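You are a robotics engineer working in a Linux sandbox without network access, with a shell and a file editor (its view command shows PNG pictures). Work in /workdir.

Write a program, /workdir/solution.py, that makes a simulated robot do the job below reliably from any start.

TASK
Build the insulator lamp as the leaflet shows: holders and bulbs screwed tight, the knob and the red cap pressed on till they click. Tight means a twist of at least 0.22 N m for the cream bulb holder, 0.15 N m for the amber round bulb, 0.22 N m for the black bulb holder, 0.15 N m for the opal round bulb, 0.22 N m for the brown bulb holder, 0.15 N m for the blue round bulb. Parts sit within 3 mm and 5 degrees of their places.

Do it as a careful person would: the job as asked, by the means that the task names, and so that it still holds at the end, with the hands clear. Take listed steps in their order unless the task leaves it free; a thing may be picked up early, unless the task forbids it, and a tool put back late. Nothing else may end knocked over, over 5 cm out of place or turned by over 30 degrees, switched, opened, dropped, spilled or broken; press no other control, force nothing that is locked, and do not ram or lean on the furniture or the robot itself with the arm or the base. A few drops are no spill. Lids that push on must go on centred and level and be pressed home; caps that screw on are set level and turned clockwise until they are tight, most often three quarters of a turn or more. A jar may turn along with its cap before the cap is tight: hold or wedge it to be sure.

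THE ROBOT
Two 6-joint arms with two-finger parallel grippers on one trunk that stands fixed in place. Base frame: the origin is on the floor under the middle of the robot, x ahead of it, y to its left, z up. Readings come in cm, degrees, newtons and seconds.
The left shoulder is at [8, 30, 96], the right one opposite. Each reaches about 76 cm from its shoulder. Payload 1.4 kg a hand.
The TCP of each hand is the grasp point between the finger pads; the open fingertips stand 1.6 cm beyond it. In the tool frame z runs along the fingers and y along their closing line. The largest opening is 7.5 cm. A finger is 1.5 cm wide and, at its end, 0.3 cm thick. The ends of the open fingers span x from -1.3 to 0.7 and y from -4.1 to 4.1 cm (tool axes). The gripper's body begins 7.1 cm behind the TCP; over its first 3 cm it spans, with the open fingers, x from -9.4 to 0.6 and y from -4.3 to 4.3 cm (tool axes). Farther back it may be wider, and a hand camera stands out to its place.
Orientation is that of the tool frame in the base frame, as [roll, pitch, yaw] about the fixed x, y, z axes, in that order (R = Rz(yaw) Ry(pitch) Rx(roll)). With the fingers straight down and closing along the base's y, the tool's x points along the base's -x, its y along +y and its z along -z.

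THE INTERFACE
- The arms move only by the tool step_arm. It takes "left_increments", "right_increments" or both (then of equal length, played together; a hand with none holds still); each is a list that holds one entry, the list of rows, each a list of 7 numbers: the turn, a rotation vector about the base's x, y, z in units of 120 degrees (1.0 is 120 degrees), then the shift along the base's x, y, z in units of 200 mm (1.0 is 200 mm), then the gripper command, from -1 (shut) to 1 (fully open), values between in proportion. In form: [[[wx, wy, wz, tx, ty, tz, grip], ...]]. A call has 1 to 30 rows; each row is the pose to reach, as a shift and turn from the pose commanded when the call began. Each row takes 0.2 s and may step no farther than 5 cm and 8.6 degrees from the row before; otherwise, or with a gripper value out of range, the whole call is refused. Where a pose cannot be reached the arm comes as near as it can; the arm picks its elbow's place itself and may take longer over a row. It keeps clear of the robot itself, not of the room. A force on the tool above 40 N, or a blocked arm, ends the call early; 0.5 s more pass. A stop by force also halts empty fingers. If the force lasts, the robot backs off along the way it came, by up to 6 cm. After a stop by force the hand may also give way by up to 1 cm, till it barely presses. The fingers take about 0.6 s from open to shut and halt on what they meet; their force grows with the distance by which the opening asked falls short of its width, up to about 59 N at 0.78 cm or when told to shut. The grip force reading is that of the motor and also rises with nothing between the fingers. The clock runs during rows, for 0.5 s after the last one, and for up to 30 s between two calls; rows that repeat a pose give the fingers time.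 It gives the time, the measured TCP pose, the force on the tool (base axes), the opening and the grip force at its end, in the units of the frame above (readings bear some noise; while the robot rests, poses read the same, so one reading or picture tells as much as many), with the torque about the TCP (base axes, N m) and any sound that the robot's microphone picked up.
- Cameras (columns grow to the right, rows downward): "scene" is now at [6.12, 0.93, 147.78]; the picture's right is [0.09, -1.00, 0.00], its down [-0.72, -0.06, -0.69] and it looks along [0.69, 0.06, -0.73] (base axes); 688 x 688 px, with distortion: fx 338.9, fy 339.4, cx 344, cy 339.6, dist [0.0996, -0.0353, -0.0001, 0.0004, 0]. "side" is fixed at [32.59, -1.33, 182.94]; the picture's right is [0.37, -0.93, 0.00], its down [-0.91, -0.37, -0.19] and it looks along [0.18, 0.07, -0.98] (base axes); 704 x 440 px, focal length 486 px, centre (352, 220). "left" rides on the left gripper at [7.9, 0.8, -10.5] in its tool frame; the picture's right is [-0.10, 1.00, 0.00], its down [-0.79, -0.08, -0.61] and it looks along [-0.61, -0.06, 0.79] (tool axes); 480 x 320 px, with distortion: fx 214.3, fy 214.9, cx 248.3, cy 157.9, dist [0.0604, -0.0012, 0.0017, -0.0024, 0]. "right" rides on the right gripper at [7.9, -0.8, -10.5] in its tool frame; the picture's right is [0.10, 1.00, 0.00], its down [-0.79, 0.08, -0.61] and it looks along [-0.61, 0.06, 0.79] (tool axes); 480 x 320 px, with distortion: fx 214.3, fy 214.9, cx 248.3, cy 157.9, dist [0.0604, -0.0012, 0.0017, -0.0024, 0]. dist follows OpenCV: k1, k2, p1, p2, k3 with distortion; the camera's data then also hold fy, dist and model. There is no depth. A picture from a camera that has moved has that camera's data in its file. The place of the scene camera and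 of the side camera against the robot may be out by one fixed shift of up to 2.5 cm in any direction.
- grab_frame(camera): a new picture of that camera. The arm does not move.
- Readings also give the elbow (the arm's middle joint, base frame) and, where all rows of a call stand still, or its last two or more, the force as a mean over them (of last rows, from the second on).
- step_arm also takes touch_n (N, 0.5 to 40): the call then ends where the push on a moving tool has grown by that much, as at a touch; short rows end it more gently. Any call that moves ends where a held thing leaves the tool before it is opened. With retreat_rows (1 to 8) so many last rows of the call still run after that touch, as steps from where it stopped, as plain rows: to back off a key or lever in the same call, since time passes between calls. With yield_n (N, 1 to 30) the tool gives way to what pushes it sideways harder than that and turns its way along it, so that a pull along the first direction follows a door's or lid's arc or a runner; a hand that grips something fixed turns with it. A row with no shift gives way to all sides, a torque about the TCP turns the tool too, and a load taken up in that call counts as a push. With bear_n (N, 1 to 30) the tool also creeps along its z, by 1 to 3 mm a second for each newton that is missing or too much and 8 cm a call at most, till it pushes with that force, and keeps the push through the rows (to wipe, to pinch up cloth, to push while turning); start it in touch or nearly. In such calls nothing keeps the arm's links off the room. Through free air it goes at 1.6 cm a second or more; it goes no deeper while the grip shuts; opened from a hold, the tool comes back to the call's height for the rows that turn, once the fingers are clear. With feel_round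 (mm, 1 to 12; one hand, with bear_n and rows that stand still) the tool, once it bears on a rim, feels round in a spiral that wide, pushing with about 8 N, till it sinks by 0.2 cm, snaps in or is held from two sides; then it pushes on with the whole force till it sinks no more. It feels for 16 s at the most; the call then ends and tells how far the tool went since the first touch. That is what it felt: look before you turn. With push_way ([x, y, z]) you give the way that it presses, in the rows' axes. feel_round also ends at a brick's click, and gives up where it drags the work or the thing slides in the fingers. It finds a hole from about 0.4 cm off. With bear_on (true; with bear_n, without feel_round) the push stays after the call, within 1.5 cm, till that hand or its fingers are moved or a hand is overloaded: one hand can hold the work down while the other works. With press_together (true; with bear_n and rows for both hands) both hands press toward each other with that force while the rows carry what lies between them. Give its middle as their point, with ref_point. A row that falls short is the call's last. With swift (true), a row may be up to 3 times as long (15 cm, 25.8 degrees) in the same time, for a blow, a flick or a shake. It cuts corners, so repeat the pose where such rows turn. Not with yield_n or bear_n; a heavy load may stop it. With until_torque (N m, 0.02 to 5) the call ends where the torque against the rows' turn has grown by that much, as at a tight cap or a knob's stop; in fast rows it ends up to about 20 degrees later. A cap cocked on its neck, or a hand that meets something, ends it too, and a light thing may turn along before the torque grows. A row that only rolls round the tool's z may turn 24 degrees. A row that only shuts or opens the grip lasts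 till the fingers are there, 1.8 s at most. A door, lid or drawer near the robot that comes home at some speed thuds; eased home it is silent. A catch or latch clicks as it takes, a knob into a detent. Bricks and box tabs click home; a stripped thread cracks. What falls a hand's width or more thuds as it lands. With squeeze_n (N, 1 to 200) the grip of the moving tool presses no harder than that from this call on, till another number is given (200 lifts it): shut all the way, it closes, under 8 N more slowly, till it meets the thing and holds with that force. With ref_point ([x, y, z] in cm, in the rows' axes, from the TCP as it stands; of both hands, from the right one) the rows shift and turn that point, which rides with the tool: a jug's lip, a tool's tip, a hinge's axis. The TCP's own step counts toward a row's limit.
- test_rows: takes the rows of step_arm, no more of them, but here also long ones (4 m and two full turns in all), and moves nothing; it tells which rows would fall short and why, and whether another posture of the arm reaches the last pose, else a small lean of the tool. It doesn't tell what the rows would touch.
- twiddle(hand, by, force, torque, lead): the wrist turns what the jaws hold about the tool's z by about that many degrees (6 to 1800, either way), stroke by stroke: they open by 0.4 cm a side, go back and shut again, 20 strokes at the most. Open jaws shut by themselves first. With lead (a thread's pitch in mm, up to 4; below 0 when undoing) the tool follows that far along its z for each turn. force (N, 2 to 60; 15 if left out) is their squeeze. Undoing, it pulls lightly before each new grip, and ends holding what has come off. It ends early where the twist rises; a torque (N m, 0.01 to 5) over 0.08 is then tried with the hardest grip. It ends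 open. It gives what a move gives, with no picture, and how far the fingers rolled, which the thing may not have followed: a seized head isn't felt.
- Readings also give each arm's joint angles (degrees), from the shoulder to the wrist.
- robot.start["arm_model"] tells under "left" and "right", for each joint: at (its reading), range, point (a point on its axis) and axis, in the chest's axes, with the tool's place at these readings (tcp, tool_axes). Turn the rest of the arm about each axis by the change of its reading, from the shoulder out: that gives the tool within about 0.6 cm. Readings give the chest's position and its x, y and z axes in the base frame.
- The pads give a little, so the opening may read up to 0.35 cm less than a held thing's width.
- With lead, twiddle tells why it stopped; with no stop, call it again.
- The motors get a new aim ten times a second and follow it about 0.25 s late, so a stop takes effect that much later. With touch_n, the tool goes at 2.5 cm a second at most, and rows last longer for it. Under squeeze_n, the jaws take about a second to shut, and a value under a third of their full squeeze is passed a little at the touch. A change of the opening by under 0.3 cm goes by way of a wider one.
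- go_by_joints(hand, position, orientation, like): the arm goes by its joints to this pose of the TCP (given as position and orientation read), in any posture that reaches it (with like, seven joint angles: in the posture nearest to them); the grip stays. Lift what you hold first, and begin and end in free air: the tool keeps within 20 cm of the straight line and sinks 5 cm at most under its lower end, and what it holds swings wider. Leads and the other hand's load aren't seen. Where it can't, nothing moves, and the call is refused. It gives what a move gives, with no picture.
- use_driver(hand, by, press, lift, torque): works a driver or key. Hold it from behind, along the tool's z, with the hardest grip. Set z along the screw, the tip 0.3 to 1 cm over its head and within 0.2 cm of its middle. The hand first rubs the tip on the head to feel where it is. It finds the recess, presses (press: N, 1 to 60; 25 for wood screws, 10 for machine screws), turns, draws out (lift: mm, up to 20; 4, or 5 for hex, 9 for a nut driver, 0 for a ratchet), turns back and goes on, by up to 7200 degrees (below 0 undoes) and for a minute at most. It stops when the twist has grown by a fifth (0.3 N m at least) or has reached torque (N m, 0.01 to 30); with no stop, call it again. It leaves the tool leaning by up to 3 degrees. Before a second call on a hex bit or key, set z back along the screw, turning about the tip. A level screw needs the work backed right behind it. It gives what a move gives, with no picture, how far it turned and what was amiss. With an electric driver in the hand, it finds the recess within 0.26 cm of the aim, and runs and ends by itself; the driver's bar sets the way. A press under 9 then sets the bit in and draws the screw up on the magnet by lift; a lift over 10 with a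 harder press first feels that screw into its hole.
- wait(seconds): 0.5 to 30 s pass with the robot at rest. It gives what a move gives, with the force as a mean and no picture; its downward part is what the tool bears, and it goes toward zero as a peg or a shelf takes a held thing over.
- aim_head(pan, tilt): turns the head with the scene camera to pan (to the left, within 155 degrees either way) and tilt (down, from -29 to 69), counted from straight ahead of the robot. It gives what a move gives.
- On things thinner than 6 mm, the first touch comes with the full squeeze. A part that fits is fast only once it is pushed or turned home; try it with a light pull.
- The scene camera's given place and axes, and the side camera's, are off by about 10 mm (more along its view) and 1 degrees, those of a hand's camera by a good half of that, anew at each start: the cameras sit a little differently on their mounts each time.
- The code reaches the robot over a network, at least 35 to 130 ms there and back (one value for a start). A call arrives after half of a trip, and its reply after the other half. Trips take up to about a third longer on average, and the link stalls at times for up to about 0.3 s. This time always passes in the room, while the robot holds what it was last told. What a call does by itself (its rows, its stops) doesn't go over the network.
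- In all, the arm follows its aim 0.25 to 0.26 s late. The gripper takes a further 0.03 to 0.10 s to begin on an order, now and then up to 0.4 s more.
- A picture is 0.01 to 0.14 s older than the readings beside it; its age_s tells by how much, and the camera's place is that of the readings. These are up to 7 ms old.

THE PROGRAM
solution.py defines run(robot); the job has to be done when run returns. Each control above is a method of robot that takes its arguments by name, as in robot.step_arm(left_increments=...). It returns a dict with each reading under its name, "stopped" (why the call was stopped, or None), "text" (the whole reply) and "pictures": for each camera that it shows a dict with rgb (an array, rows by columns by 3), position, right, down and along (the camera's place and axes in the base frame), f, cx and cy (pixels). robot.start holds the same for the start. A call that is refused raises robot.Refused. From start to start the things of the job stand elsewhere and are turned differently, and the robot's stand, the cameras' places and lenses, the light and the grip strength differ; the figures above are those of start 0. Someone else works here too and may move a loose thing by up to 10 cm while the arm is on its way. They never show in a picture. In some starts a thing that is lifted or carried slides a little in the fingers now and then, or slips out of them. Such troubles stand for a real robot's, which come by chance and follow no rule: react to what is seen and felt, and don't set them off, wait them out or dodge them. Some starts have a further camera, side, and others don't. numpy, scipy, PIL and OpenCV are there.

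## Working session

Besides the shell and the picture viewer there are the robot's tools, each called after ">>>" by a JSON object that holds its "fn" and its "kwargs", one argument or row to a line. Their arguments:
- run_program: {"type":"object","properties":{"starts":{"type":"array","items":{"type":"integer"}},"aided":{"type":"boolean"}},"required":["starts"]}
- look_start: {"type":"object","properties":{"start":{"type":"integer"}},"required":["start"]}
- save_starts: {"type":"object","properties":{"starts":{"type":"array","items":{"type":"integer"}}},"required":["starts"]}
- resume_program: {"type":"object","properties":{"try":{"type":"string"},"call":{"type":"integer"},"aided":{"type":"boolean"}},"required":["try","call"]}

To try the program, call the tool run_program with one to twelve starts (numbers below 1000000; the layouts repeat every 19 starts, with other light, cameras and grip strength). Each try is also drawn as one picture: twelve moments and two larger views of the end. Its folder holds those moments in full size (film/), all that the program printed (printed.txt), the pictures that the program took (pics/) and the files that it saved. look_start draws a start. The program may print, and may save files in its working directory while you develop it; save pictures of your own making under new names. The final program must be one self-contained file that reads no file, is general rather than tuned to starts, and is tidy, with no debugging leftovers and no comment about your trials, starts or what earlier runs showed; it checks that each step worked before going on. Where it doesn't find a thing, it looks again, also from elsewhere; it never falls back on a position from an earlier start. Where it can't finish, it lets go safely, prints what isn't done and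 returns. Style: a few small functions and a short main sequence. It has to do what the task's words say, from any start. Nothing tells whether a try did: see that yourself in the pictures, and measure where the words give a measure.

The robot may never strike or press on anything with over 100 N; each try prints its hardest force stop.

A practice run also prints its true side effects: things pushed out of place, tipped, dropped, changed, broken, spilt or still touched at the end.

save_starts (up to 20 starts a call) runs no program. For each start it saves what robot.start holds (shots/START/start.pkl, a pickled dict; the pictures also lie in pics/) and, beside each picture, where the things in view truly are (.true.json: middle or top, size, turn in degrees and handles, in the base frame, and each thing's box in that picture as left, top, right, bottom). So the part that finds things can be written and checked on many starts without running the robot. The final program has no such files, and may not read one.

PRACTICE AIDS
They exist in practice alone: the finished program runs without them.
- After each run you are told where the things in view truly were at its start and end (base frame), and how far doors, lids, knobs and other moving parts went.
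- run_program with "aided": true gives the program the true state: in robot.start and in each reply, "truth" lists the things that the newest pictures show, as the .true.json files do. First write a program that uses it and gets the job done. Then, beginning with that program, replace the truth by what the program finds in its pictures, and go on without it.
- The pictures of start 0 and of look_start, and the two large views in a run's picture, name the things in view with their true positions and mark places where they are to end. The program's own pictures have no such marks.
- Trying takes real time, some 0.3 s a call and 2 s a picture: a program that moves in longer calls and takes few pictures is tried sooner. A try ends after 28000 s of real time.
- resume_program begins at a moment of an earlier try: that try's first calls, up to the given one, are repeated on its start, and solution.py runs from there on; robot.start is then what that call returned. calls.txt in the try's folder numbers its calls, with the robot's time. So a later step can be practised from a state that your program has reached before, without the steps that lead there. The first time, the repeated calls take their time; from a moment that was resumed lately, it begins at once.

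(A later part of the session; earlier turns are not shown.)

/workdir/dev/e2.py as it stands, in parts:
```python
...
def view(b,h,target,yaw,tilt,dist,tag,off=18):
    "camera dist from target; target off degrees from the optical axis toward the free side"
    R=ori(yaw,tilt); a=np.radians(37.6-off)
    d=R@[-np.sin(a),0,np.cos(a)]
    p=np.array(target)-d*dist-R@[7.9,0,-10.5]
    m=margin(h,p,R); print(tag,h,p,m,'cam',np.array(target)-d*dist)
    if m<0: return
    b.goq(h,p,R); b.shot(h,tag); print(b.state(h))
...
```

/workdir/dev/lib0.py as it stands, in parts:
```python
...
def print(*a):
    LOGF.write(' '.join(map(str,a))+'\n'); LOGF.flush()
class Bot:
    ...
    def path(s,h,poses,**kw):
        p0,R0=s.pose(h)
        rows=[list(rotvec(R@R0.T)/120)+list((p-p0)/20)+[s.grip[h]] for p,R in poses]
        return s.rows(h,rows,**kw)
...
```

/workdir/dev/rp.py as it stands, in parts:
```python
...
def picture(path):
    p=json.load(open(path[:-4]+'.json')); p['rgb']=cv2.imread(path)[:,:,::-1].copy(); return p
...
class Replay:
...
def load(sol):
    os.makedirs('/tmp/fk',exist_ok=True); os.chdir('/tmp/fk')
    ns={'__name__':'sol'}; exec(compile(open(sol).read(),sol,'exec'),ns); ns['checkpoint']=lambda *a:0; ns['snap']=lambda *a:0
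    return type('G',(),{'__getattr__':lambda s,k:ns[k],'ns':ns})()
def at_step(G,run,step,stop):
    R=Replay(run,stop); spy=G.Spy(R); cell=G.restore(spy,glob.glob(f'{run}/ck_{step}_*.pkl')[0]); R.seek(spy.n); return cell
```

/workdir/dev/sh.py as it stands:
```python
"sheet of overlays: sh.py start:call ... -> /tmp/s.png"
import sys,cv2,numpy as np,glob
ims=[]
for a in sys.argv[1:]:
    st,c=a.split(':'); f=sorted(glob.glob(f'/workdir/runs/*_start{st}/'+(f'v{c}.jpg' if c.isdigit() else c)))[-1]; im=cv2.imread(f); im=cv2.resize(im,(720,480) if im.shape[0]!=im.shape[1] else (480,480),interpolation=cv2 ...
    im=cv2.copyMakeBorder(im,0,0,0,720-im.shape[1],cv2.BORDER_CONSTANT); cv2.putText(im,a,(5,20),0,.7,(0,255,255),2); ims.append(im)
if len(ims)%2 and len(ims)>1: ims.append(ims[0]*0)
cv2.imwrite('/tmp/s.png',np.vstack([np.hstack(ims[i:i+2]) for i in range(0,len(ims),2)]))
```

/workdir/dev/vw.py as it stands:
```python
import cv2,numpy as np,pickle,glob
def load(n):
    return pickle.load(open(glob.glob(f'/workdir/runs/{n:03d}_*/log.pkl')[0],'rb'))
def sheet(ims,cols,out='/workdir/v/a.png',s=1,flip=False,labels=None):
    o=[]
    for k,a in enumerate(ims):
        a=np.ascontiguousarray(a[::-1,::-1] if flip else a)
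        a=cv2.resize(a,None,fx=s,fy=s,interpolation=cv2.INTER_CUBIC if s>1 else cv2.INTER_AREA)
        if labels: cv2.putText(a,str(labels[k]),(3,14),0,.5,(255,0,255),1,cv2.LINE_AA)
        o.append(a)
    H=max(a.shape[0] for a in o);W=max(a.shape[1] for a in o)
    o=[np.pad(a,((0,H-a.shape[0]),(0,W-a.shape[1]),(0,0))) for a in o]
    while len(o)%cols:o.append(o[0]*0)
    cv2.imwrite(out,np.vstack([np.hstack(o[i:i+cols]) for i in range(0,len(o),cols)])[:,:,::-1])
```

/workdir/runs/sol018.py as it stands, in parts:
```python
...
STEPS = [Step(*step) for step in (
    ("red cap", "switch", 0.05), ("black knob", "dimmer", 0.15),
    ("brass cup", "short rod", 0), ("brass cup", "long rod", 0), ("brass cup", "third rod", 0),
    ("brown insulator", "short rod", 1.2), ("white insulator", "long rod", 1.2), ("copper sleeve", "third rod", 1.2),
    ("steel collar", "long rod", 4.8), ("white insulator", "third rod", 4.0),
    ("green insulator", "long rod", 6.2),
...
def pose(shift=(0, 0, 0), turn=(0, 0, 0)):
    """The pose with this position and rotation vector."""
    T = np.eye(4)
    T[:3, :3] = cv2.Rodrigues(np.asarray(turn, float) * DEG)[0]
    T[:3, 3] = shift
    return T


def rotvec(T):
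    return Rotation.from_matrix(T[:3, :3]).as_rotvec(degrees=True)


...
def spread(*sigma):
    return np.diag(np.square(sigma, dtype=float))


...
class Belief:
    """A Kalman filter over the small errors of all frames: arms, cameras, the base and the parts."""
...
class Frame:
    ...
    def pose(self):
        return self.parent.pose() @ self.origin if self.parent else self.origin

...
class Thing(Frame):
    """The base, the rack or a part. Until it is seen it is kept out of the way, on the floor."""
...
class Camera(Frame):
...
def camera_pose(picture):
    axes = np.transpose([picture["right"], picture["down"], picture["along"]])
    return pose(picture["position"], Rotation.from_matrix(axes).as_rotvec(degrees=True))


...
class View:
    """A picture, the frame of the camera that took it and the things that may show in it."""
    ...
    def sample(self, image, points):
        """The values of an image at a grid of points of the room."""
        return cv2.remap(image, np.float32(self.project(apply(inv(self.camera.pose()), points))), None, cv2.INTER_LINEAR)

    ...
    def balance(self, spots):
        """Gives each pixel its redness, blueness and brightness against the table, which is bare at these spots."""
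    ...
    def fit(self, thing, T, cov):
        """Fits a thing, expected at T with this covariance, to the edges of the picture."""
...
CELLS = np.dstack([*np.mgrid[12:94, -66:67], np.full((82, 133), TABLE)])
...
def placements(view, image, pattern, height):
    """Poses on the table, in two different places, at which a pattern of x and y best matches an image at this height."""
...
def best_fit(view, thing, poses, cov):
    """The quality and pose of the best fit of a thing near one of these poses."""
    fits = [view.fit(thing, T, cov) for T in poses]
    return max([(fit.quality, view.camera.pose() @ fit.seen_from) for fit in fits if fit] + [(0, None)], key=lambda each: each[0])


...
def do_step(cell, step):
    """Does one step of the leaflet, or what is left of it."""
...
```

```bash
cd /workdir && for s in 143 145 146; do echo == $s; grep  "^SHIFT\|drag\|base now\|TROUBLE\|find base\|endangered\|aside?\|shift?" runs/018_start$s/dbg.txt | cut -c1-170 | awk '/drag/{n++; if(n%3==1)print; next}{n=0;print}' | head -50; done
```

```text
== 143
  find base 0.00 0.74 [39.84 18.85] [0. 0. 0.]
  endangered brass cup [21.33 27.52 74.  ] inf
  aside? brass cup inf 10
  shift? [ 1.04 -3.86  0.  ] 6.212591428263721
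  endangered brass cup [21.39 27.39 74.  ] inf
  aside? brass cup inf 10
  shift? [ 1.04 -3.86  0.  ] 6.103973842296401
SHIFT [ 1.04 -3.86  0.  ] left cost 0.11 tilt 35 yaw -22 4.433867331559201 [40.81 18.15 74.  ]
   drag [0. 0. 0.] [ 0.03 -0.08  0.12] [ 0.07 -0.24 -0.18] #63 t136 F[-0.7  0.8 -2.6] T[-0.14 -0.21 -0.07] w0.95 g49.8
   drag [ 1.1  -3.74  0.  ] [ 0.05 -0.52  0.02] [3.35 2.7  5.59] #66 t138 F[-8.3 13.1  4.2] T[-1.21  0.12  0.06] w1.01 g53.6
   drag [ 1.24 -7.17  0.  ] [ 1.9  -3.91  0.11] [2.78 0.24 7.  ] #69 t141 F[ 5.4 11.5 -2.3] T[-1.25  0.69 -0.03] w1.01 g53.4
   drag [-0.39 -7.07  0.  ] [ 1.31 -4.54  0.15] [ 1.92 -1.8   6.64] #72 t144 F[ 7.3  8.2 -2.9] T[-1.09  0.7  -0.05] w0.99 g53.2
   drag [-0.78 -5.75  0.  ] [ 1.2  -4.39  0.23] [ 0.6  -2.83  5.45] #75 t146 F[ 8.1  3.2 -9.6] T[-0.69  0.08  0.11] w0.97 g51.6
   drag [-0.92 -4.74  0.  ] [ 1.02 -4.28  0.38] [-0.91 -3.57  4.41] #78 t148 F[10.4 -0.1 -8.6] T[-0.42  0.02  0.06] w0.95 g50.2
  find base 0.33 0.81 [42.09 14.43] [42.02 14.04 74.  ]
   base now [42.04 14.41 74.  ] [-0.    0.   -9.27] err[-0.16  0.01 -4.97] tilt 0 z 74.0 base err[-0.16  0.01]
  aside? brass cup 2.817901230449826 12
SHIFT [-1.25  3.62 -0.  ] left cost 0.10 tilt 35 yaw -24 4.433867331559201 [42.06 14.53 74.  ]
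   drag [0. 0. 0.] [0.12 0.04 0.21] [ 0.11 -0.15  0.11] #111 t205 F[ 3.9  0.  -8.8] T[-0.08  0.39 -0.04] w0.95 g47.1
   drag [-1.24  3.7   0.  ] [-0.87  1.27  0.2 ] [-2.18 -1.63 -5.05] #114 t208 F[  4.8 -10.8  -8.5] T[ 0.83 -0.25  0.08] w0.99 g48.7
   drag [-0.87  6.51  0.  ] [-1.38  3.36  0.12] [-3.13 -0.34 -7.03] #117 t210 F[ -2.9 -10.9  -7.6] T[ 1.17 -0.72 -0.03] w1.03 g51.5
  find base 0.41 0.82 [40.65 17.55] [40.46 17.65 74.  ]
   base now [40.63 17.54 74.  ] [  0.     0.   -15.52] err[-0.07  0.04 -4.97] tilt 0 z 74.0 base err[-0.07  0.04]
  endangered copper sleeve [30.93  7.24 74.  ] inf
  aside? copper sleeve inf 10
  shift? [1.04 3.86 0.  ] 1.4546898086988758
SHIFT [1.04 3.86 0.  ] left cost 0.11 tilt 35 yaw -21 4.433867331559201 [40.63 17.54 74.  ]
   drag [0. 0. 0.] [0.1  0.11 0.14] [-0.27  0.    0.88] #131 t252 F[  2.2  -1.3 -10.8] T[ 0.05 -0.12 -0.04] w0.95 g49.5
   drag [1.15 3.73 0.  ] [0.37 1.27 0.12] [-2.46  1.54 -4.43] #134 t255 F[ -4.1  -8.9 -10.5] T[ 0.97 -0.77 -0.01] w1.03 g54.5
   drag [1.99 6.31 0.  ] [1.11 3.72 0.11] [-2.26  1.55 -4.6 ] #137 t257 F[ -2.  -12.4  -5.2] T[ 1.6  -0.1   0.18] w1.01 g54.5
   base now [41.56 20.62 74.  ] [  0.     0.   -14.03] err[-0.04  0.02 -4.97] tilt 0 z 74.0 base err[-0.04  0.02]
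  aside? copper sleeve 3.0223612471143912 12
SHIFT [-0.87 -3.16  0.  ] left cost 0.12 tilt 35 yaw -14 4.433867331559201 [41.5  20.71 74.  ]
   drag [0. 0. 0.] [ 0.04 -0.11  0.12] [ 0.13 -0.23 -0.07] #176 t318 F[-0.7  2.2  0.3] T[-0.04  0.22 -0.02] w0.92 g49.0
   drag [-1.06 -3.75  0.  ] [ 0.05 -0.73  0.13] [ 2.52 -1.46  5.86] #179 t320 F[ 6.8 11.6 -4. ] T[-1.4   0.96 -0.23] w1.03 g54.3
   base now [40.98 18.38 74.  ] [  0.     0.   -15.62] err[-0.12  0.08 -4.97] tilt 0 z 74.0 base err[-0.12  0.08]
TROUBLE the brass cup is not between the fingers 
TROUBLE the brass cup slipped out of the fingers 
== 145
  find base 0.00 0.79 [55.26  5.13] [0. 0. 0.]
  endangered steel collar [63.9  2.4 74. ] inf
  aside? steel collar inf 10
  shift? None inf
  endangered white insulator [60.8  34.06 74.  ] inf
  aside? white insulator inf 10
  shift? None inf
  endangered steel collar [63.85  2.48 74.  ] inf
  aside? steel collar inf 10
  shift? None inf
  endangered white insulator [60.77 34.13 74.  ] inf
  aside? white insulator inf 10
  shift? None inf
  endangered steel collar [63.83  2.53 74.  ] inf
  aside? steel collar inf 10
  shift? None inf
  endangered white insulator [60.69 34.14 74.  ] inf
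  aside? white insulator inf 10
  shift? None inf
  endangered steel collar [63.8   2.57 74.  ] inf
  aside? steel collar inf 10
  shift? None inf
  endangered white insulator [60.65 34.14 74.  ] inf
  aside? white insulator inf 10
  shift? None inf
  endangered steel collar [63.81  2.63 74.  ] inf
  aside? steel collar inf 10
  shift? None inf
  endangered white insulator [60.65 34.2  74.  ] inf
  aside? white insulator inf 10
  shift? None inf
  endangered steel collar [63.82  2.59 74.  ] inf
  aside? steel collar inf 10
  shift? None inf
  endangered white insulator [60.67 34.16 74.  ] inf
  aside? white insulator inf 10
  shift? None inf
  endangered white insulator [62.54 43.05 74.  ] inf
  aside? white insulator inf 10
  shift? None inf
  endangered steel collar [63.79  2.6  74.  ] inf
  aside? steel collar inf 10
  shift? None inf
  endangered white insulator [60.66 34.15 74.  ] inf
  aside? white insulator inf 10
  shift? None inf
TROUBLE no hand can fetch the white insulator 
  endangered steel collar [63.79  2.6  74.  ] inf
  aside? steel collar inf 10
  shift? [-1.81  6.76  0.  ] 5.6463958178487355
== 146
  find base 0.00 0.56 [58.79  5.47] [0. 0. 0.]
  endangered black holder [73.18 -0.88 74.  ] inf
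  aside? black holder inf 10
  shift? None inf
  endangered black holder [73.13 -1.03 74.  ] inf
  aside? black holder inf 10
  shift? None inf
  endangered black holder [73.1  -1.06 74.  ] inf
  aside? black holder inf 10
  shift? None inf
  endangered black holder [73.06 -1.02 74.  ] inf
  aside? black holder inf 10
  shift? None inf
  endangered black holder [73.15 -1.04 74.  ] inf
  aside? black holder inf 10
  shift? None inf
  endangered black holder [73.1  -0.94 74.  ] inf
  aside? black holder inf 10
  shift? [-4.95  4.95  0.  ] 7.603434063359205
SHIFT [-4.95  4.95  0.  ] left cost 0.17 tilt 50 yaw -25 4.295996498310335 [58.29  4.94 74.  ]
TROUBLE row 1 steps farther than a row can; nothing moved 
SHIFT [-4.97  4.91  0.  ] left cost 0.17 tilt 50 yaw -25 4.295996498310335 [58.32  4.97 74.  ]
TROUBLE row 1 steps farther than a row can; nothing moved 
SHIFT [-4.99  4.93  0.  ] left cost 0.17 tilt 50 yaw -25 4.295996498310335 [58.34  4.96 74.  ]
TROUBLE row 1 steps farther than a row can; nothing moved 
SHIFT [-5.    4.95  0.  ] left cost 0.17 tilt 50 yaw -25 4.295996498310335 [58.35  4.94 74.  ]
   drag [0. 0. 0.] [-0.02 -0.12  0.2 ] [ 0.35  0.28 -0.16] #207 t373 F[  4.1  -1.4 -11.1] T[-0.4  0.1  0. ] w0.95 g51.9
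   drag [-2.72  2.79  0.  ] [-2.37  1.88  0.26] [-0.05 -0.79 -1.29] #210 t376 F[ 8.8 -5.8 -8.7] T[-0.09  0.26 -0.07] w0.95 g52.0
   drag [-4.95  5.81  0.  ] [-4.76  4.08  0.14] [-0.27 -0.71 -2.33] #213 t378 F[ 8.5 -7.1 -9.2] T[0.25 0.24 0.03] w0.95 g52.2
   drag [-5.06  7.17  0.  ] [-5.14  4.53  0.09] [-0.51 -0.81 -4.  ] #216 t380 F[ 5.5 -9.2 -9.1] T[ 0.53 -0.14  0.16] w0.95 g52.1
   base now [53.08  9.18 74.  ] [-0.   -0.    2.74] err[ 0.38 -0.02 -4.96] tilt 0 z 74.0 base err[ 0.38 -0.02]
  aside? black holder 6.372021760196287 12
SHIFT [ 5.33 -4.28  0.  ] left cost 0.19 tilt 35 yaw -22 4.433867331559201 [52.97  9.22 74.  ]
   drag [0. 0. 0.] [0.13 0.13 0.07] [0.12 0.07 0.16] #254 t448 F[-3.1  1.3 -7.4] T[-0.46 -0.11 -0.06] w0.95 g51.5
   drag [ 3.06 -2.42  0.  ] [ 0.2  -0.22  0.13] [3.3  7.42 0.43] #257 t451 F[-9.6  7.2 -0.2] T[-0.57  0.   -0.03] w0.95 g52.2
   drag [ 6.14 -4.81  0.  ] [ 0.45 -0.45 -0.04] [ 7.06 15.03  0.96] #260 t453 F[-15.8  11.4   3.3] T[-0.71  0.3  -0.09] w0.95 g51.7
   drag [ 9.31 -7.08  0.  ] [ 1.05 -0.77 -0.18] [ 8.7  16.32  1.02] #263 t456 F[-4.5  6.5  5.8] T[-0.61  0.59 -0.11] w0.98 g51.9
   drag [12.33 -9.54  0.  ] [ 2.28 -1.42  0.94] [ 7.78 12.86  1.75] #266 t458 F[-8.   9.3  9.7] T[-0.85  0.47 -0.05] w1.01 g52.2
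   drag [ 15.29 -12.08   0.  ] [ 1.91 -1.29  0.39] [ 8.23 14.09  2.35] #269 t461 F[-10.5  12.9  10.6] T[-1.43  0.5  -0.11] w1.01 g52.0
   drag [ 18.26 -14.61   0.  ] [ 1.95 -1.36  0.37] [ 8.02 13.77  3.18] #272 t463 F[-7.8 15.  10.8] T[-1.76  0.85 -0.08] w1.01 g51.8
   drag [ 21.24 -17.12   0.  ] [ 3.89 -2.08  0.26] [6.1  9.24 4.86] #275 t466 F[-6.7 17.9  5.5] T[-2.52 -0.04 -0.13] w0.87 g52.0
   drag [ 21.53 -20.18   0.  ] [ 6.74 -3.31  0.68] [3.13 2.28 7.52] #278 t468 F[ 0.9 14.4  3.1] T[-1.84  1.26 -0.26] w0.7 g52.1
  find base 0.33 0.77 [57.26  7.84] [59.75  6.58 74.  ]
   base now [57.23  7.84 74.  ] [  0.    -0.   -12.72] err[ 0.43 -0.06 -4.97] tilt 0 z 74.0 base err[ 0.43 -0.06]
TROUBLE the base did not get to its place 
SHIFT [ 1.06 -2.9   0.  ] left cost 0.35 tilt 40 yaw -23 4.394601965056285 [57.23  7.84 74.  ]
   drag [0. 0. 0.] [-0.29  0.14  0.37] [ 0.83  1.65 -0.18] #292 t494 F[  3.8  -1.3 -11.5] T[-0.34  0.22  0.08] w0.95 g51.3
   drag [ 1.65 -3.53  0.  ] [-0.08 -0.18  0.26] [3.98 6.86 2.63] #295 t496 F[-7.2  9.7 -0.1] T[-0.92  0.18  0.14] w0.98 g52.1
   drag [ 3.19 -7.11  0.  ] [ 1.   -1.19 -1.51] [ 6.98 11.    4.45] #298 t499 F[-4.  11.2 -2.7] T[-1.07  0.63  0.05] w1.01 g52.2
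   drag [ 2.73 -9.41  0.  ] [ 3.61 -3.07 -0.22] [4.38 4.7  5.19] #301 t501 F[ 4.8 11.2 -1.6] T[-1.6   1.11 -0.05] w1.01 g52.3
```

```bash
cd /workdir && python dev/sh.py 141:end.jpg 141:153 141:162 141:180
```

```text
(no output)
```

View /tmp/s.png

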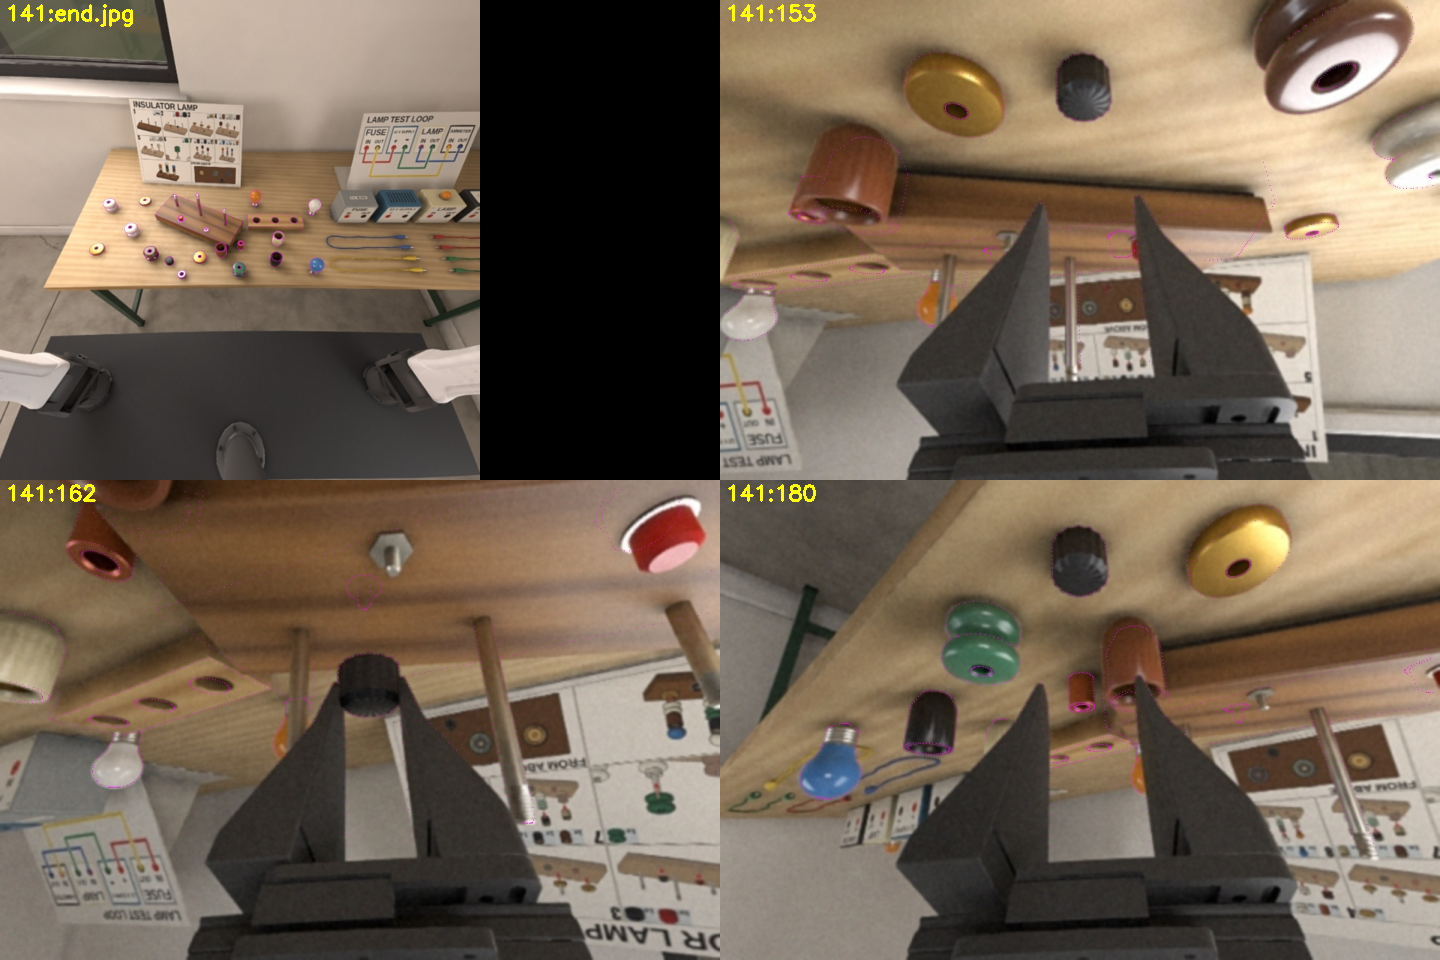

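```bash
cd /workdir && cat > /tmp/a.py <<'E'
import sys; sys.path.insert(0,'/workdir/dev')
from rp import *
G=load('/workdir/runs/sol018.py')
run='/workdir/runs/018_start141'
cell=at_step(G,run,1,152)
old=G.ns['best_fit']
def bf(view,thing,poses,cov):
    if thing.name=='base':
        for T in poses:
            f=view.fit(thing,T,cov); R=view.camera.pose()@f.seen_from
            print(T[:2,3],G.rotvec(T)[2].round(),'->',R[:2,3],G.rotvec(R)[2].round(),round(f.quality,2),round(f.share,2))
        T=G.pose([58,14.7,74],[0,0,-26]); f=view.fit(thing,T,cov); print('true',f.quality)
        import cv2
        grid=cv2.resize(G.CELLS,None,fx=4,fy=4)+G.Z*3
        a=view.sample(np.clip(view.tint[...,0],0,.08),grid)/.08*255; b=view.sample(view.rgb,grid)
        cv2.imwrite('/tmp/s.png',np.vstack([np.dstack([a]*3)[::-1,::-1],b[::-1,::-1,::-1]]))
    return old(view,thing,poses,cov)
G.ns['best_fit']=bf
try: G.do_step(cell,G.STEPS[1])
except Stop as e: print(e)
E
python /tmp/a.py
```

```text
[55.25  7.25] -60.0 -> [55.06  7.17] -62.0 0.18 1.0
[54.75  7.75] -56.0 -> [55.14  8.27] -57.0 0.15 1.0
[54.75  9.75] -44.0 -> [53.13  9.12] -44.0 0.22 0.99
[83.75 16.25] 0.0 -> [82.41 16.35] 1.0 0.34 1.0
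[84.25 16.25] -4.0 -> [83.43 16.4 ] -4.0 0.38 1.0
[83.75 16.25] -8.0 -> [82.59 16.48] -8.0 0.34 1.0
true 0.8725526986590579
[ WARN:0@9.262] global loadsave.cpp:1063 imwrite_ Unsupported depth image for selected encoder is fallbacked to CV_8U.
```

View /tmp/s.png

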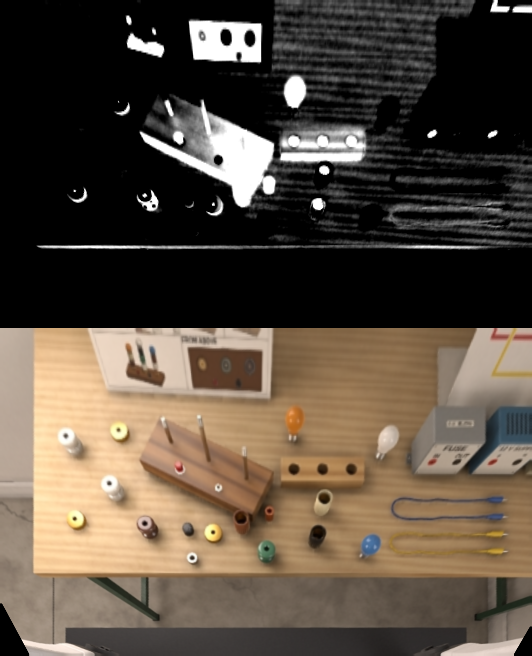

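```bash
cd /workdir && cat dev/core.py; ls runs/018_start141/pics | head -8; cat > dev/u22.py <<'E'
"base finder check on recorded scene pictures"
import sys,time; sys.path.insert(0,'/workdir/dev')
from rp import *
G=load(sys.argv[1]); 
def pattern(x, y):
    outside = np.maximum(abs(x) - 6.3, abs(y) - 15.5)
    return np.where(outside < 2, outside < 0, np.nan)
cues={'red':lambda t:np.clip(t[...,0],0,.08),'dark':lambda t:np.clip(-t[...,2],0.1,.4),'both':lambda t:np.clip(t[...,0]/.08,0,1)+np.clip(-t[...,2]/.35,0.3,1),
      'sum':lambda t:np.clip(t[...,0]/.08-t[...,2]/.35,0.4,1.2)}
for run in sorted(glob.glob('/workdir/runs/01[468]_start*')):
    R=Replay(run); ns=[t[0] for t in R.T if t[1]=='grab_frame' and t[2]['camera']=='scene']
    for n in sorted({ns[0],ns[len(ns)//2],ns[-1]}):
        p=picture(R.files[n]); B=G.Belief(); base=G.Thing(B,'base',G.BASE)
        view=G.View(p,G.Camera(B,G.camera_pose(p),[1]*6),[]); view.balance(G.CELLS[26:50,36:96].reshape(-1,3))
        out=[]
        for k,c in cues.items():
            q,T=G.best_fit(view,base,G.placements(view,np.float32(c(view.tint)),pattern,3),G.spread(.7,.7,0,0,0,3)); out.append((q,T))
        best=max(out,key=lambda e:e[0])
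        print(run[-12:],n,' '.join('%s %.2f%s'%(k,q,' ' if np.linalg.norm((T-best[1])[:3,3])<1 and T[:2,0]@best[1][:2,0]>.99 else '*') for k,(q,T) in zip(cues,out)),best[1][:2,3],G.rotvec(best[1])[2].round(),flush=True)
E
timeout 550 python dev/u22.py /workdir/runs/sol018.py > /tmp/u22.txt; wc -l /tmp/u22.txt; grep '\*' /tmp/u22.txt
```

```text
import os; os.environ['OMP_NUM_THREADS']='1'; os.environ['OPENBLAS_NUM_THREADS']='1'
import glob,pickle,time,sys
for f in sorted(glob.glob('/workdir/src/[a-y]_*.py')): exec(compile(open(f).read(),f,'exec'))
cv2.setNumThreads(1)
np.set_printoptions(precision=2,suppress=True,linewidth=170)
from vw import sheet
def overlay(view,things,s=2,col=(255,0,255),rgb=None):
    im=cv2.resize(np.clip(view.rgb,0,255).astype(np.uint8) if rgb is None else rgb,None,fx=s,fy=s,interpolation=cv2.INTER_CUBIC)
    for t in things:
        if not t.solids: continue
        m,sp,sh=view.outline(t,t.pose())
        if len(m)==0: continue
        for u,v in (view.project(apply(inv(view.camera.pose())@t.pose(),m))+.5)*s-.5:
            cv2.circle(im,(int(round(u)),int(round(v))),0 if s<3 else 1,col,-1)
    return im
000_left.json
000_left.png
000_right.json
000_right.png
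000_scene.json
000_scene.png
000_side.json
000_side.png
99 /tmp/u22.txt
/014_start29 4 red 0.72  dark 0.38* both 0.38* sum 0.38* [41.03 19.32] 3.0
/014_start29 185 red 0.40  dark 0.38* both 0.38* sum 0.38* [40.24 19.  ] 7.0
/014_start29 415 red 0.59  dark 0.38* both 0.32* sum 0.38* [41.06 19.24] 3.0
/014_start30 4 red 0.70  dark 0.29* both 0.43* sum 0.38* [52.35  9.24] -0.0
/014_start30 454 red 0.54  dark 0.28* both 0.43* sum 0.44* [52.34  8.97] -1.0
/014_start31 4 red 0.61  dark 0.29* both 0.37* sum 0.37* [54.76  3.63] -2.0
/014_start31 931 red 0.52  dark 0.30* both 0.42* sum 0.42* [54.75  3.41] -2.0
/014_start31 934 red 0.52  dark 0.30* both 0.41* sum 0.41* [54.75  3.42] -2.0
/014_start32 4 red 0.75  dark 0.37* both 0.45* sum 0.35* [59.79  6.44] 0.0
/014_start32 362 red 0.65  dark 0.36* both 0.52* sum 0.40* [59.81  6.37] -0.0
/014_start32 574 red 0.56  dark 0.42* both 0.48* sum 0.42* [59.8   6.72] -0.0
/014_start33 4 red 0.82  dark 0.33* both 0.54  sum 0.37* [55.21 -6.43] -2.0
/014_start33 289 red 0.79  dark 0.33* both 0.53  sum 0.51* [55.22 -6.39] -2.0
/014_start33 364 red 0.79  dark 0.33* both 0.53  sum 0.50* [55.22 -6.39] -2.0
/014_start34 4 red 0.73  dark 0.31* both 0.43* sum 0.34* [56.41 -1.08] 9.0
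/014_start34 273 red 0.36* dark 0.43  both 0.39* sum 0.35* [74.89 -2.82] 176.0
/014_start34 285 red 0.35* dark 0.43  both 0.36* sum 0.35* [74.89 -2.84] 176.0
/014_start35 4 red 0.82  dark 0.36* both 0.43* sum 0.82  [54.9  -0.57] 2.0
/014_start35 333 red 0.80  dark 0.37* both 0.42* sum 0.39* [54.89 -0.55] 2.0
/014_start35 1134 red 0.62  dark 0.36* both 0.43* sum 0.43* [54.88 -0.48] 2.0
/014_start36 4 red 0.81  dark 0.41* both 0.41* sum 0.34* [50.46 12.91] 1.0
/014_start36 363 red 0.59  dark 0.39* both 0.40* sum 0.44* [50.46 12.95] 1.0
/014_start37 4 red 0.87  dark 0.30* both 0.41* sum 0.86  [51.31  8.56] 180.0
/014_start37 68 red 0.84  dark 0.28* both 0.41* sum 0.83  [51.29  8.56] 180.0
/014_start37 364 red 0.44* dark 0.33* both 0.44  sum 0.44  [49.53  6.04] 179.0
/014_start38 4 red 0.72  dark 0.37* both 0.36* sum 0.36* [64.69 10.12] -0.0
/014_start38 283 red 0.68  dark 0.41* both 0.38* sum 0.37* [64.66 10.13] -0.0
/014_start38 458 red 0.47  dark 0.41* both 0.43* sum 0.41* [63.1   8.48] -4.0
/016_start39 4 red 0.71  dark 0.32* both 0.70  sum 0.70  [49.21 -0.19] -179.0
/016_start39 394 red 0.31* dark 0.42  both 0.41  sum 0.42  [44.86 -1.92] -2.0
/016_start39 399 red 0.42  dark 0.41* both 0.41* sum 0.41* [48.62 -1.74] -175.0
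/016_start40 4 red 0.72  dark 0.34* both 0.43* sum 0.38* [56.94 12.55] -3.0
/016_start40 618 red 0.46  dark 0.34* both 0.45* sum 0.34* [55.19 10.8 ] -7.0
/016_start40 696 red 0.45  dark 0.33* both 0.46  sum 0.43* [54.84 12.39] 177.0
/016_start41 4 red 0.62  dark 0.44* both 0.44* sum 0.46* [48.78 10.77] -1.0
/016_start41 334 red 0.59  dark 0.45* both 0.47* sum 0.47* [48.81 10.6 ] -1.0
/016_start41 1137 red 0.50  dark 0.48* both 0.47* sum 0.49* [48.78 10.44] -1.0
/016_start42 4 red 0.71  dark 0.35* both 0.43* sum 0.43* [48.29 11.65] -7.0
/016_start42 226 red 0.69  dark 0.36* both 0.43* sum 0.43* [48.28 11.54] -7.0
/016_start42 1057 red 0.54  dark 0.41* both 0.44* sum 0.42* [48.23 11.34] -8.0
/016_start43 4 red 0.83  dark 0.40* both 0.45* sum 0.46* [55.69  1.11] -1.0
/016_start43 806 red 0.45  dark 0.38* both 0.45  sum 0.40* [53.49  1.21] 179.0
/016_start43 993 red 0.44  dark 0.39* both 0.44  sum 0.40* [53.51  1.18] 179.0
/016_start44 4 red 0.72  dark 0.34* both 0.38* sum 0.34* [69.05 10.28] -15.0
/016_start44 636 red 0.55  dark 0.45* both 0.49* sum 0.45* [68.95  9.93] -15.0
/016_start44 1386 red 0.48  dark 0.43* both 0.48  sum 0.41* [67.61 10.25] 160.0
/016_start45 4 red 0.82  dark 0.31* both 0.40* sum 0.32* [53.28 -3.04] -4.0
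/016_start45 849 red 0.56  dark 0.30* both 0.45* sum 0.41* [53.3  -2.92] -4.0
/016_start45 1115 red 0.55  dark 0.30* both 0.42* sum 0.41* [53.29 -2.93] -4.0
/016_start46 4 red 0.75  dark 0.36* both 0.49* sum 0.28* [58.56 13.52] -0.0
/016_start46 956 red 0.48  dark 0.44* both 0.49  sum 0.44* [56.96 11.72] -3.0
/016_start46 1392 red 0.52  dark 0.33* both 0.47* sum 0.42* [58.43 13.19] -1.0
/016_start49 4 red 0.85  dark 0.33* both 0.42* sum 0.34* [53.23  9.37] -0.0
/016_start49 893 red 0.57  dark 0.48* both 0.48* sum 0.48* [53.21  9.39] -0.0
/016_start49 1280 red 0.56  dark 0.47* both 0.47* sum 0.47* [53.22  9.39] -0.0
/016_start50 4 red 0.61  dark 0.29* both 0.45* sum 0.45* [53.94  5.84] -1.0
/016_start50 1239 red 0.44  dark 0.40* both 0.44  sum 0.40* [48.76  4.36] 4.0
/016_start51 4 red 0.51  dark 0.34* both 0.40* sum 0.33* [60.39  4.85] 0.0
/016_start57 4 red 0.79  dark 0.37* both 0.37* sum 0.41* [65.81  8.33] 0.0
/016_start57 480 red 0.56  dark 0.41* both 0.40* sum 0.41* [65.77  8.2 ] 0.0
/016_start57 525 red 0.55  dark 0.42* both 0.46* sum 0.42* [65.78  8.22] -0.0
018_start133 4 red 0.35* dark 0.35* both 0.35* sum 0.38  [82.44  4.78] 6.0
018_start133 1017 red 0.48  dark 0.42* both 0.44* sum 0.42* [63.58  6.03] -3.0
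018_start133 1059 red 0.45  dark 0.42* both 0.44* sum 0.42* [63.54  6.02] -3.0
018_start134 4 red 0.45  dark 0.37* both 0.44  sum 0.45  [50.19 -3.33] -178.0
018_start134 357 red 0.35* dark 0.39  both 0.39  sum 0.39  [47.02 -4.94] 4.0
018_start134 1006 red 0.37  dark 0.37* both 0.37* sum 0.37* [49.68 -4.89] 180.0
018_start138 4 red 0.84  dark 0.38* both 0.38* sum 0.48* [59.07  0.11] -1.0
018_start138 125 red 0.76  dark 0.38* both 0.38* sum 0.38* [59.08  0.11] -1.0
018_start138 1114 red 0.45  dark 0.37* both 0.44  sum 0.35* [56.8   0.09] 179.0
018_start139 4 red 0.77  dark 0.30* both 0.44* sum 0.30* [66.77 10.86] -14.0
018_start139 1027 red 0.48  dark 0.38* both 0.47  sum 0.42* [64.49 11.18] -14.0
018_start139 1267 red 0.47* dark 0.42* both 0.48  sum 0.40* [64.47 11.16] -14.0
018_start141 4 red 0.81  dark 0.41* both 0.41* sum 0.48* [59.75 15.87] -0.0
018_start141 213 red 0.48  dark 0.41* both 0.37* sum 0.41* [82.73 17.39] 177.0
018_start141 1370 red 0.47  dark 0.41* both 0.37* sum 0.41* [82.73 17.49] 177.0
018_start142 4 red 0.77  dark 0.41* both 0.54* sum 0.40* [45.21  0.51] -2.0
018_start142 486 red 0.59  dark 0.29* both 0.49* sum 0.45* [45.21  0.8 ] -2.0
018_start142 531 red 0.62  dark 0.39* both 0.44* sum 0.45* [45.21  0.43] -2.0
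018_start143 4 red 0.74  dark 0.37* both 0.47* sum 0.32* [39.84 18.85] 2.0
018_start143 186 red 0.76  dark 0.37* both 0.46* sum 0.30* [40.01 19.2 ] -16.0
018_start143 1066 red 0.58  dark 0.34* both 0.36* sum 0.36* [39.78 18.56] 164.0
018_start144 4 red 0.80  dark 0.26* both 0.44* sum 0.44* [51.44 12.54] 0.0
018_start144 587 red 0.56  dark 0.43* both 0.51* sum 0.44* [51.46 12.61] -0.0
018_start144 1039 red 0.53  dark 0.33* both 0.47* sum 0.43* [51.46 12.55] -180.0
018_start145 4 red 0.79  dark 0.33* both 0.43* sum 0.43* [55.26  5.13] 0.0
018_start145 288 red 0.74  dark 0.31* both 0.43* sum 0.73  [55.28  5.72] -24.0
018_start145 1149 red 0.64  dark 0.32* both 0.63  sum 0.49* [55.14  5.48] 156.0
018_start146 4 red 0.56  dark 0.38* both 0.45* sum 0.36* [58.79  5.47] -3.0
018_start146 222 red 0.41* dark 0.37* both 0.42  sum 0.37* [76.42 24.24] -8.0
018_start146 1308 red 0.54  dark 0.40* both 0.54  sum 0.43* [57.09  4.67] -21.0
018_start148 4 red 0.74  dark 0.35* both 0.44* sum 0.35* [58.06 -0.24] 10.0
018_start148 516 red 0.49  dark 0.41* both 0.47  sum 0.42* [56.84 -1.9 ] 8.0
018_start148 1136 red 0.48  dark 0.34* both 0.42* sum 0.41* [56.79 -1.86] 8.0
018_start151 4 red 0.56  dark 0.36* both 0.46* sum 0.42* [51.43  8.85] 179.0
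018_start151 989 red 0.35  dark 0.32* both 0.34* sum 0.34* [58.56 -2.3 ] -100.0
```

```bash
cd /workdir && python dev/cl.py runs/018_start142 0 11 | cut -c1-260 | tail -42
```

```text
 PICK black knob right [25.16 8.49 74.] cost 1.23 tilt 30 yaw 90 | TROUBLE the black knob is not between the fingers 
 PICK black knob left [25.16 8.47 74.] cost 1.29 tilt 15 yaw -78 |  tight travel -0.1 of -0.0
  FIT  cost 1.79 tilt 15 yaw -50 #165 q0.93  sink [-0.05 0.01 0.26] |  #170 > heard: snap
== 2 #175 t317
 PICK brass cup left [39.14 32.46 74.] cost 1.09 tilt 15 yaw 5
  FIT  cost 1.05 tilt 15 yaw -30 #191 q0.78 rel[ 0.25 -0.04] t1  sink [-0.14 -0.08 0.08]
== 3 #201 t365
 PICK brass cup right [26.63 29.32 74.] cost 1.65 tilt 50 yaw 85 | TROUBLE the brass cup is not between the fingers 
 PICK brass cup left [26.4 39.9 74.] cost 1.37 tilt -15 yaw 40
  FIT  cost 3.57 tilt -18 yaw -150 #231 q0.50 rel[0.24 0.15] t4 |  SLID  sink [0.04 0.01 0.1 ]
== 4 #248 t467
 PICK brass cup left [26.52 29.25 74.] cost 2.08 tilt 35 yaw -83
  FIT  cost 2.17 tilt 34 yaw -45 #261 q0.74 rel[ 0.05 -0.11] t1  sink [0.02 -0.21 -0.05]
== 5 #271 t506
 PICK brown insulator left [31.48 9.25 74.] cost 0.12 tilt 30 yaw -50
  FIT  cost 0.03 tilt 30 yaw -30 #286 q0.67 rel[0.11 0.09] t0  sink [-0.09 -0.04 0.24]
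== 6 #299 t553
 PICK white insulator left [45.8 20.86 74.] cost 0.02 tilt 30 yaw -15
  FIT  cost 0.20 tilt 30 yaw -40 #313 q0.57 rel[-0.04  0.1 ] t1  sink [-0.04 0.02 0.03]
== 7 #325 t598
 PICK copper sleeve right [21.95 -12.9 74.] cost 1.55 tilt -20 yaw -25
  FIT  cost 1.41 tilt -18 yaw -80 |  SLID #339 q0.73 rel[0.   0.02] t2  sink [0.05 0.08 -0.04]
== 8 #350 t645
 PICK steel collar right [54.76 -10.28 74.] cost 1.54 tilt 25 yaw 29
  FIT  cost 2.47 tilt 25 yaw 35 #366 q0.83 rel[-0.03 -0.05] t0  sink [0. -0.1 0.28]
== 9 #376 t681
 PICK white insulator right [20.77 -2.44 74.] cost 2.86 tilt -25 yaw -14
  FIT  cost 0.65 tilt -26 yaw -85 |  tight travel -0.4 of -0.3 #394 q0.76 rel[ 0.05 -0.1 ] t1  sink [0.02 0.11 0.09]
== 10 #406 t721
 PICK green insulator left [31.42 18.61 74.] cost 0.38 tilt 30 yaw -67
  FIT  cost 0.12 tilt 30 yaw -40 #420 q0.64 rel[0.1 0. ] t0  sink [-0.02 0.15 0.01]
== 11 #433 t766
 PICK cream holder left [30.26 -8.69 74.] cost 0.05 tilt 30 yaw -62
  FIT  cost 0.11 tilt 32 yaw -10 |  SLID #448 q0.56 rel[0.14 0.01] t28  sink [0.33 -0.29 0.84]  sink [0.2 -0.18 0.92]  sink [0.39 -0.07 0.88]  sink [0.23 -0.44 0.85]  sink [0.41 -0.36 0.77]  sink [-0.1 -0.03 1.02]  sink [0.31 0.37 0.88]  sink [-0.06 -0.42 0.98
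 TIGHTEN cream holder left cost 2.39 150 tilt 30 yaw 50 | TROUBLE the cream holder is not where it was 
 TIGHTEN cream holder left cost 2.38 150 tilt 30 yaw 49 | TROUBLE the cream holder is not where it was 
 TIGHTEN cream holder left cost 2.38 150 tilt 30 yaw 49 | TROUBLE the cream holder is not where it was 
 TIGHTEN cream holder left cost 2.38 150 tilt 30 yaw 49 | TROUBLE the cream holder is not where it was 
 TIGHTEN cream holder left cost 2.38 150 tilt 30 yaw 49 | TROUBLE the cream holder is not where it was 
 TIGHTEN cream holder left cost 2.38 150 tilt 30 yaw 49 | TROUBLE the cream holder is not where it was 
 TIGHTEN cream holder left cost 2.38 150 tilt 30 yaw 49 | TROUBLE the cream holder is not where it was  | FAILED 11
== end #526 t942 | END 949.9 real 1786
```

```bash
cd /workdir && sed -n 150,249p src/a_geom.py; grep -n "find base\|TROUBLE" runs/018_start133/dbg.txt runs/018_start134/dbg.txt runs/018_start139/dbg.txt runs/018_start151/dbg.txt| cut -c1-150 | head -30
```

```text
        x, y, z = np.moveaxis(points - self.at, -1, 0)
        return np.maximum(np.hypot(x, y) - np.interp(z, *self.outside[::-1]), np.maximum(-z, z - self.height))

    def edges(self, eye):
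        """Short pieces (middles, spans) of the outline and the creases that face the eye."""
        eye = eye - self.at
        (r, z), (nr, nz) = self.profile.T, self.normals.T
        level = nr * r[1:] + nz * (z[1:] - eye[2])
        facing = np.outer(nr, self.SPOKES @ eye) > level[:, None]
        k, j = np.nonzero((facing[1:] != facing[:-1]) | (self.sharp[:, None] & facing[1:]))
        rings = self.SPOKES[j] * r[k + 1, None]
        middles, spans = [rings + np.outer(z[k + 1], Z)], [np.cross(Z, rings) * np.pi / 24]
        cosine = level / (nr * np.hypot(*eye[:2]) + 1e-9)
        k = np.nonzero(abs(cosine) < 1)[0]
        for sign in (1, -1):
            a = np.arctan2(eye[1], eye[0]) + sign * np.arccos(cosine[k])
            low, high = (np.c_[r[i] * np.cos(a), r[i] * np.sin(a), z[i]] for i in (k, k + 1))
            middles.append((low + high) / 2)
            spans.append(high - low)
        return np.vstack(middles) + self.at, np.vstack(spans)

    def skin(self, eye):
        """Points on the outside, spread over what the eye sees of it."""
        (r, z), (nr, nz) = (self.profile[1:] + self.profile[:-1]).T[..., None, None] / 2, self.normals.T[..., None, None]
        points, sizes = r * self.SPOKES + z * Z, r[:, 0] * norm(np.diff(self.profile, axis=0), axis=1, keepdims=True)
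        shares = np.cumsum(sizes * np.maximum(((nr * self.SPOKES + nz * Z) * unit(eye - points)).sum(2), 0) ** 1.5)
        return points.reshape(-1, 3)[np.searchsorted(shares, np.linspace(0.02, 0.98, 30) * shares[-1])]


class Block:
    """A convex solid, of which only the given lines show as edges."""

    def __init__(self, corners, lines):
        corners = np.array(corners, float)
        self.planes = np.unique(ConvexHull(corners).equations.round(4), axis=0)
        self.centre, self.half = (corners.max(0) + corners.min(0)) / 2, np.ptp(corners, axis=0) / 2
        self.extent = norm(corners - self.centre, axis=1).max()
        cuts = [np.linspace(corners[a], corners[b], int(norm(corners[a] - corners[b]) / 0.4) + 2) for a, b in lines]
        self.pieces = np.vstack([(c[1:] + c[:-1]) / 2 for c in cuts]), np.vstack([np.diff(c, axis=0) for c in cuts])

    def distance(self, points):
        return (points @ self.planes[:, :3].T + self.planes[:, 3]).max(-1)

    def edges(self, eye):
        return self.pieces


def box(x, y, bottom, top):
    corners = [(a * x, b * y, z) for z in (top, bottom) for a, b in ((1, 1), (1, -1), (-1, -1), (-1, 1))]
    return Block(corners, [(i, (i + 1) % 4) for i in range(4)] + [(i, i + 4) for i in range(4)])


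FINGER_CORNERS = np.array([(-4.18, 0, -4), (-0.75, 0, 1.25), (0.61, 0, 1.32), (0.61, 0.25, 1.32), (0.7, 0.7, -1.46),
                           (0.69, 1.58, -3.5), (0.7, 2.6, -6.4), (0.7, 0, -7), (-0.75, 0.25, 1.25), (-6, 0, -7), (-5, 1.5, -7)])


def finger(sign):
    return Block(FINGER_CORNERS * [1, sign, 1], [(i, i + 1) for i in range(5)])


def arc(r, z, wide, high, start, end):
    return [(r + wide * np.cos(a), z + high * np.sin(a)) for a in np.arange(start, end + 1, 15) * DEG]


def bored(outside, bore):
    height = outside[-1][1]
    return Round([(bore, 0)] + outside + [(bore, height), (bore, height - 0.1)])


SHAPES = {
    "cup": bored([(2.26, 0), (2.26, 0.95), (0.8, 1.2)], 0.52),
    "insulator": bored(arc(1.67, 0.7, 0.52, 0.7, -90, 75) + [(1.6, 1.8)] + arc(1.68, 2.9, 0.52, 0.69, -75, 90), 0.57),
    "sleeve": bored([(1.08, 0.03), (1.08, 2.77)], 0.63),
    "collar": bored([(1.28, 0.03), (1.28, 1.37)], 0.62),
    "holder": Round([(0.5, 0), (1.23, 0), (1.88, 1.33), (1.89, 5), (1.57, 5), (1.57, 4.9)]),
    "bulb": Round([(0, 0), (0.35, 0), (1.05, 0.5), (1.27, 0.8), (1.27, 2.55), (1.55, 3.45)] + arc(0, 5.35, 2.24, 2.24, -30, 90)),
    "knob": Round([(0, 0), (1.32, 0), (1.32, 1.52), (1.02, 1.82), (0, 1.82)]),
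    "cap": Round([(0, 0), (0.9, 0), (0.9, 1.25), (0.7, 1.5), (0, 1.5)]),
}
BASE_TOP = 4.2
PEGS = {name: Round([(r, 0), (r, h - 0.2), (r - 0.15, h), (0, h)], (x, y, BASE_TOP)) for name, (x, y, r, h) in {
    "short rod": (1.46, 10.24, 0.48, 5.8), "long rod": (1.46, 0, 0.48, 10.8), "third rod": (1.46, -10.24, 0.48, 8.6),
    "switch": (-3.77, 5.22, 0.5, 1.15), "dimmer": (-3.77, -5.22, 0.3, 1.3)}.items()}
WASHERS = [Round([(r, 0), (r, 0.2), (0.3, 0.2)], PEGS[name].at) for name, r in (("switch", 1.1), ("dimmer", 0.8))]
SLAB = box(5.93, 15.44, 0.9, BASE_TOP - 0.03)
BASE = [SLAB, *PEGS.values(), *WASHERS]
HOLES = [Round([(1.6, 3), (1.42, 3), (1.42, 2.9)], (0, y, 0)) for y in (-7, 0, 7)]
RACK = [box(2.9, 10.5, 0, 3), *HOLES]


def resting(kind, lean, yaw=0):
    """The pose of a part that touches the ground, with its middle over the origin and its axis leaning toward yaw."""
    shape, T = SHAPES[kind], pose(turn=Y * lean)
    lowest = (shape.profile @ [-abs(T[2, 0]), T[2, 2]]).min()
    return pose(turn=Z * yaw) @ pose([-T[0, 2] * shape.height / 2, 0, -lowest]) @ T


def lying(kind, step):
    """The poses of a part on its side, every step degrees round."""
    return [resting(kind, 78 if kind == "bulb" else 90, yaw) for yaw in range(0, 360, step)]
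runs/018_start133/dbg.txt:1:  find base 0.00 0.35 [83.24 17.35] [0. 0. 0.]
runs/018_start133/dbg.txt:47:  find base 0.00 0.75 [63.44  9.86] [0. 0. 0.]
runs/018_start133/dbg.txt:140:TROUBLE the opal bulb is not where it was 
runs/018_start133/dbg.txt:155:TROUBLE the base is not where it was 
runs/018_start133/dbg.txt:431:TROUBLE the opal bulb is not where it was 
runs/018_start133/dbg.txt:559:TROUBLE the opal bulb is not where it was 
runs/018_start133/dbg.txt:563:TROUBLE the opal bulb is not where it was 
runs/018_start133/dbg.txt:566:TROUBLE the opal bulb is not where it was 
runs/018_start133/dbg.txt:569:TROUBLE the opal bulb is not where it was 
runs/018_start133/dbg.txt:572:TROUBLE the opal bulb is not where it was 
runs/018_start133/dbg.txt:575:TROUBLE the opal bulb is not where it was 
runs/018_start133/dbg.txt:578:TROUBLE the opal bulb is not where it was 
runs/018_start133/dbg.txt:581:TROUBLE the opal bulb is not where it was 
runs/018_start134/dbg.txt:1:  find base 0.00 0.45 [50.21 -3.35] [0. 0. 0.]
runs/018_start134/dbg.txt:167:TROUBLE the white insulator is not between the fingers 
runs/018_start134/dbg.txt:266:TROUBLE the cream holder slipped out of the fingers 
runs/018_start134/dbg.txt:267:  find base 0.62 0.47 [47.61 -1.55] [48.51 -1.72 74.  ]
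runs/018_start134/dbg.txt:406:TROUBLE the amber bulb slipped out of the fingers 
runs/018_start134/dbg.txt:407:  find base 0.59 0.47 [47.5  -1.62] [48.45 -1.59 74.  ]
runs/018_start139/dbg.txt:1:  find base 0.00 0.77 [66.77 10.86] [0. 0. 0.]
runs/018_start139/dbg.txt:488:TROUBLE the base is not where it was 
runs/018_start139/dbg.txt:500:  find base 0.62 0.45 [65.13 11.61] [67.68 10.99 74.  ]
runs/018_start151/dbg.txt:1:  find base 0.00 0.56 [51.43  8.85] [0. 0. 0.]
```

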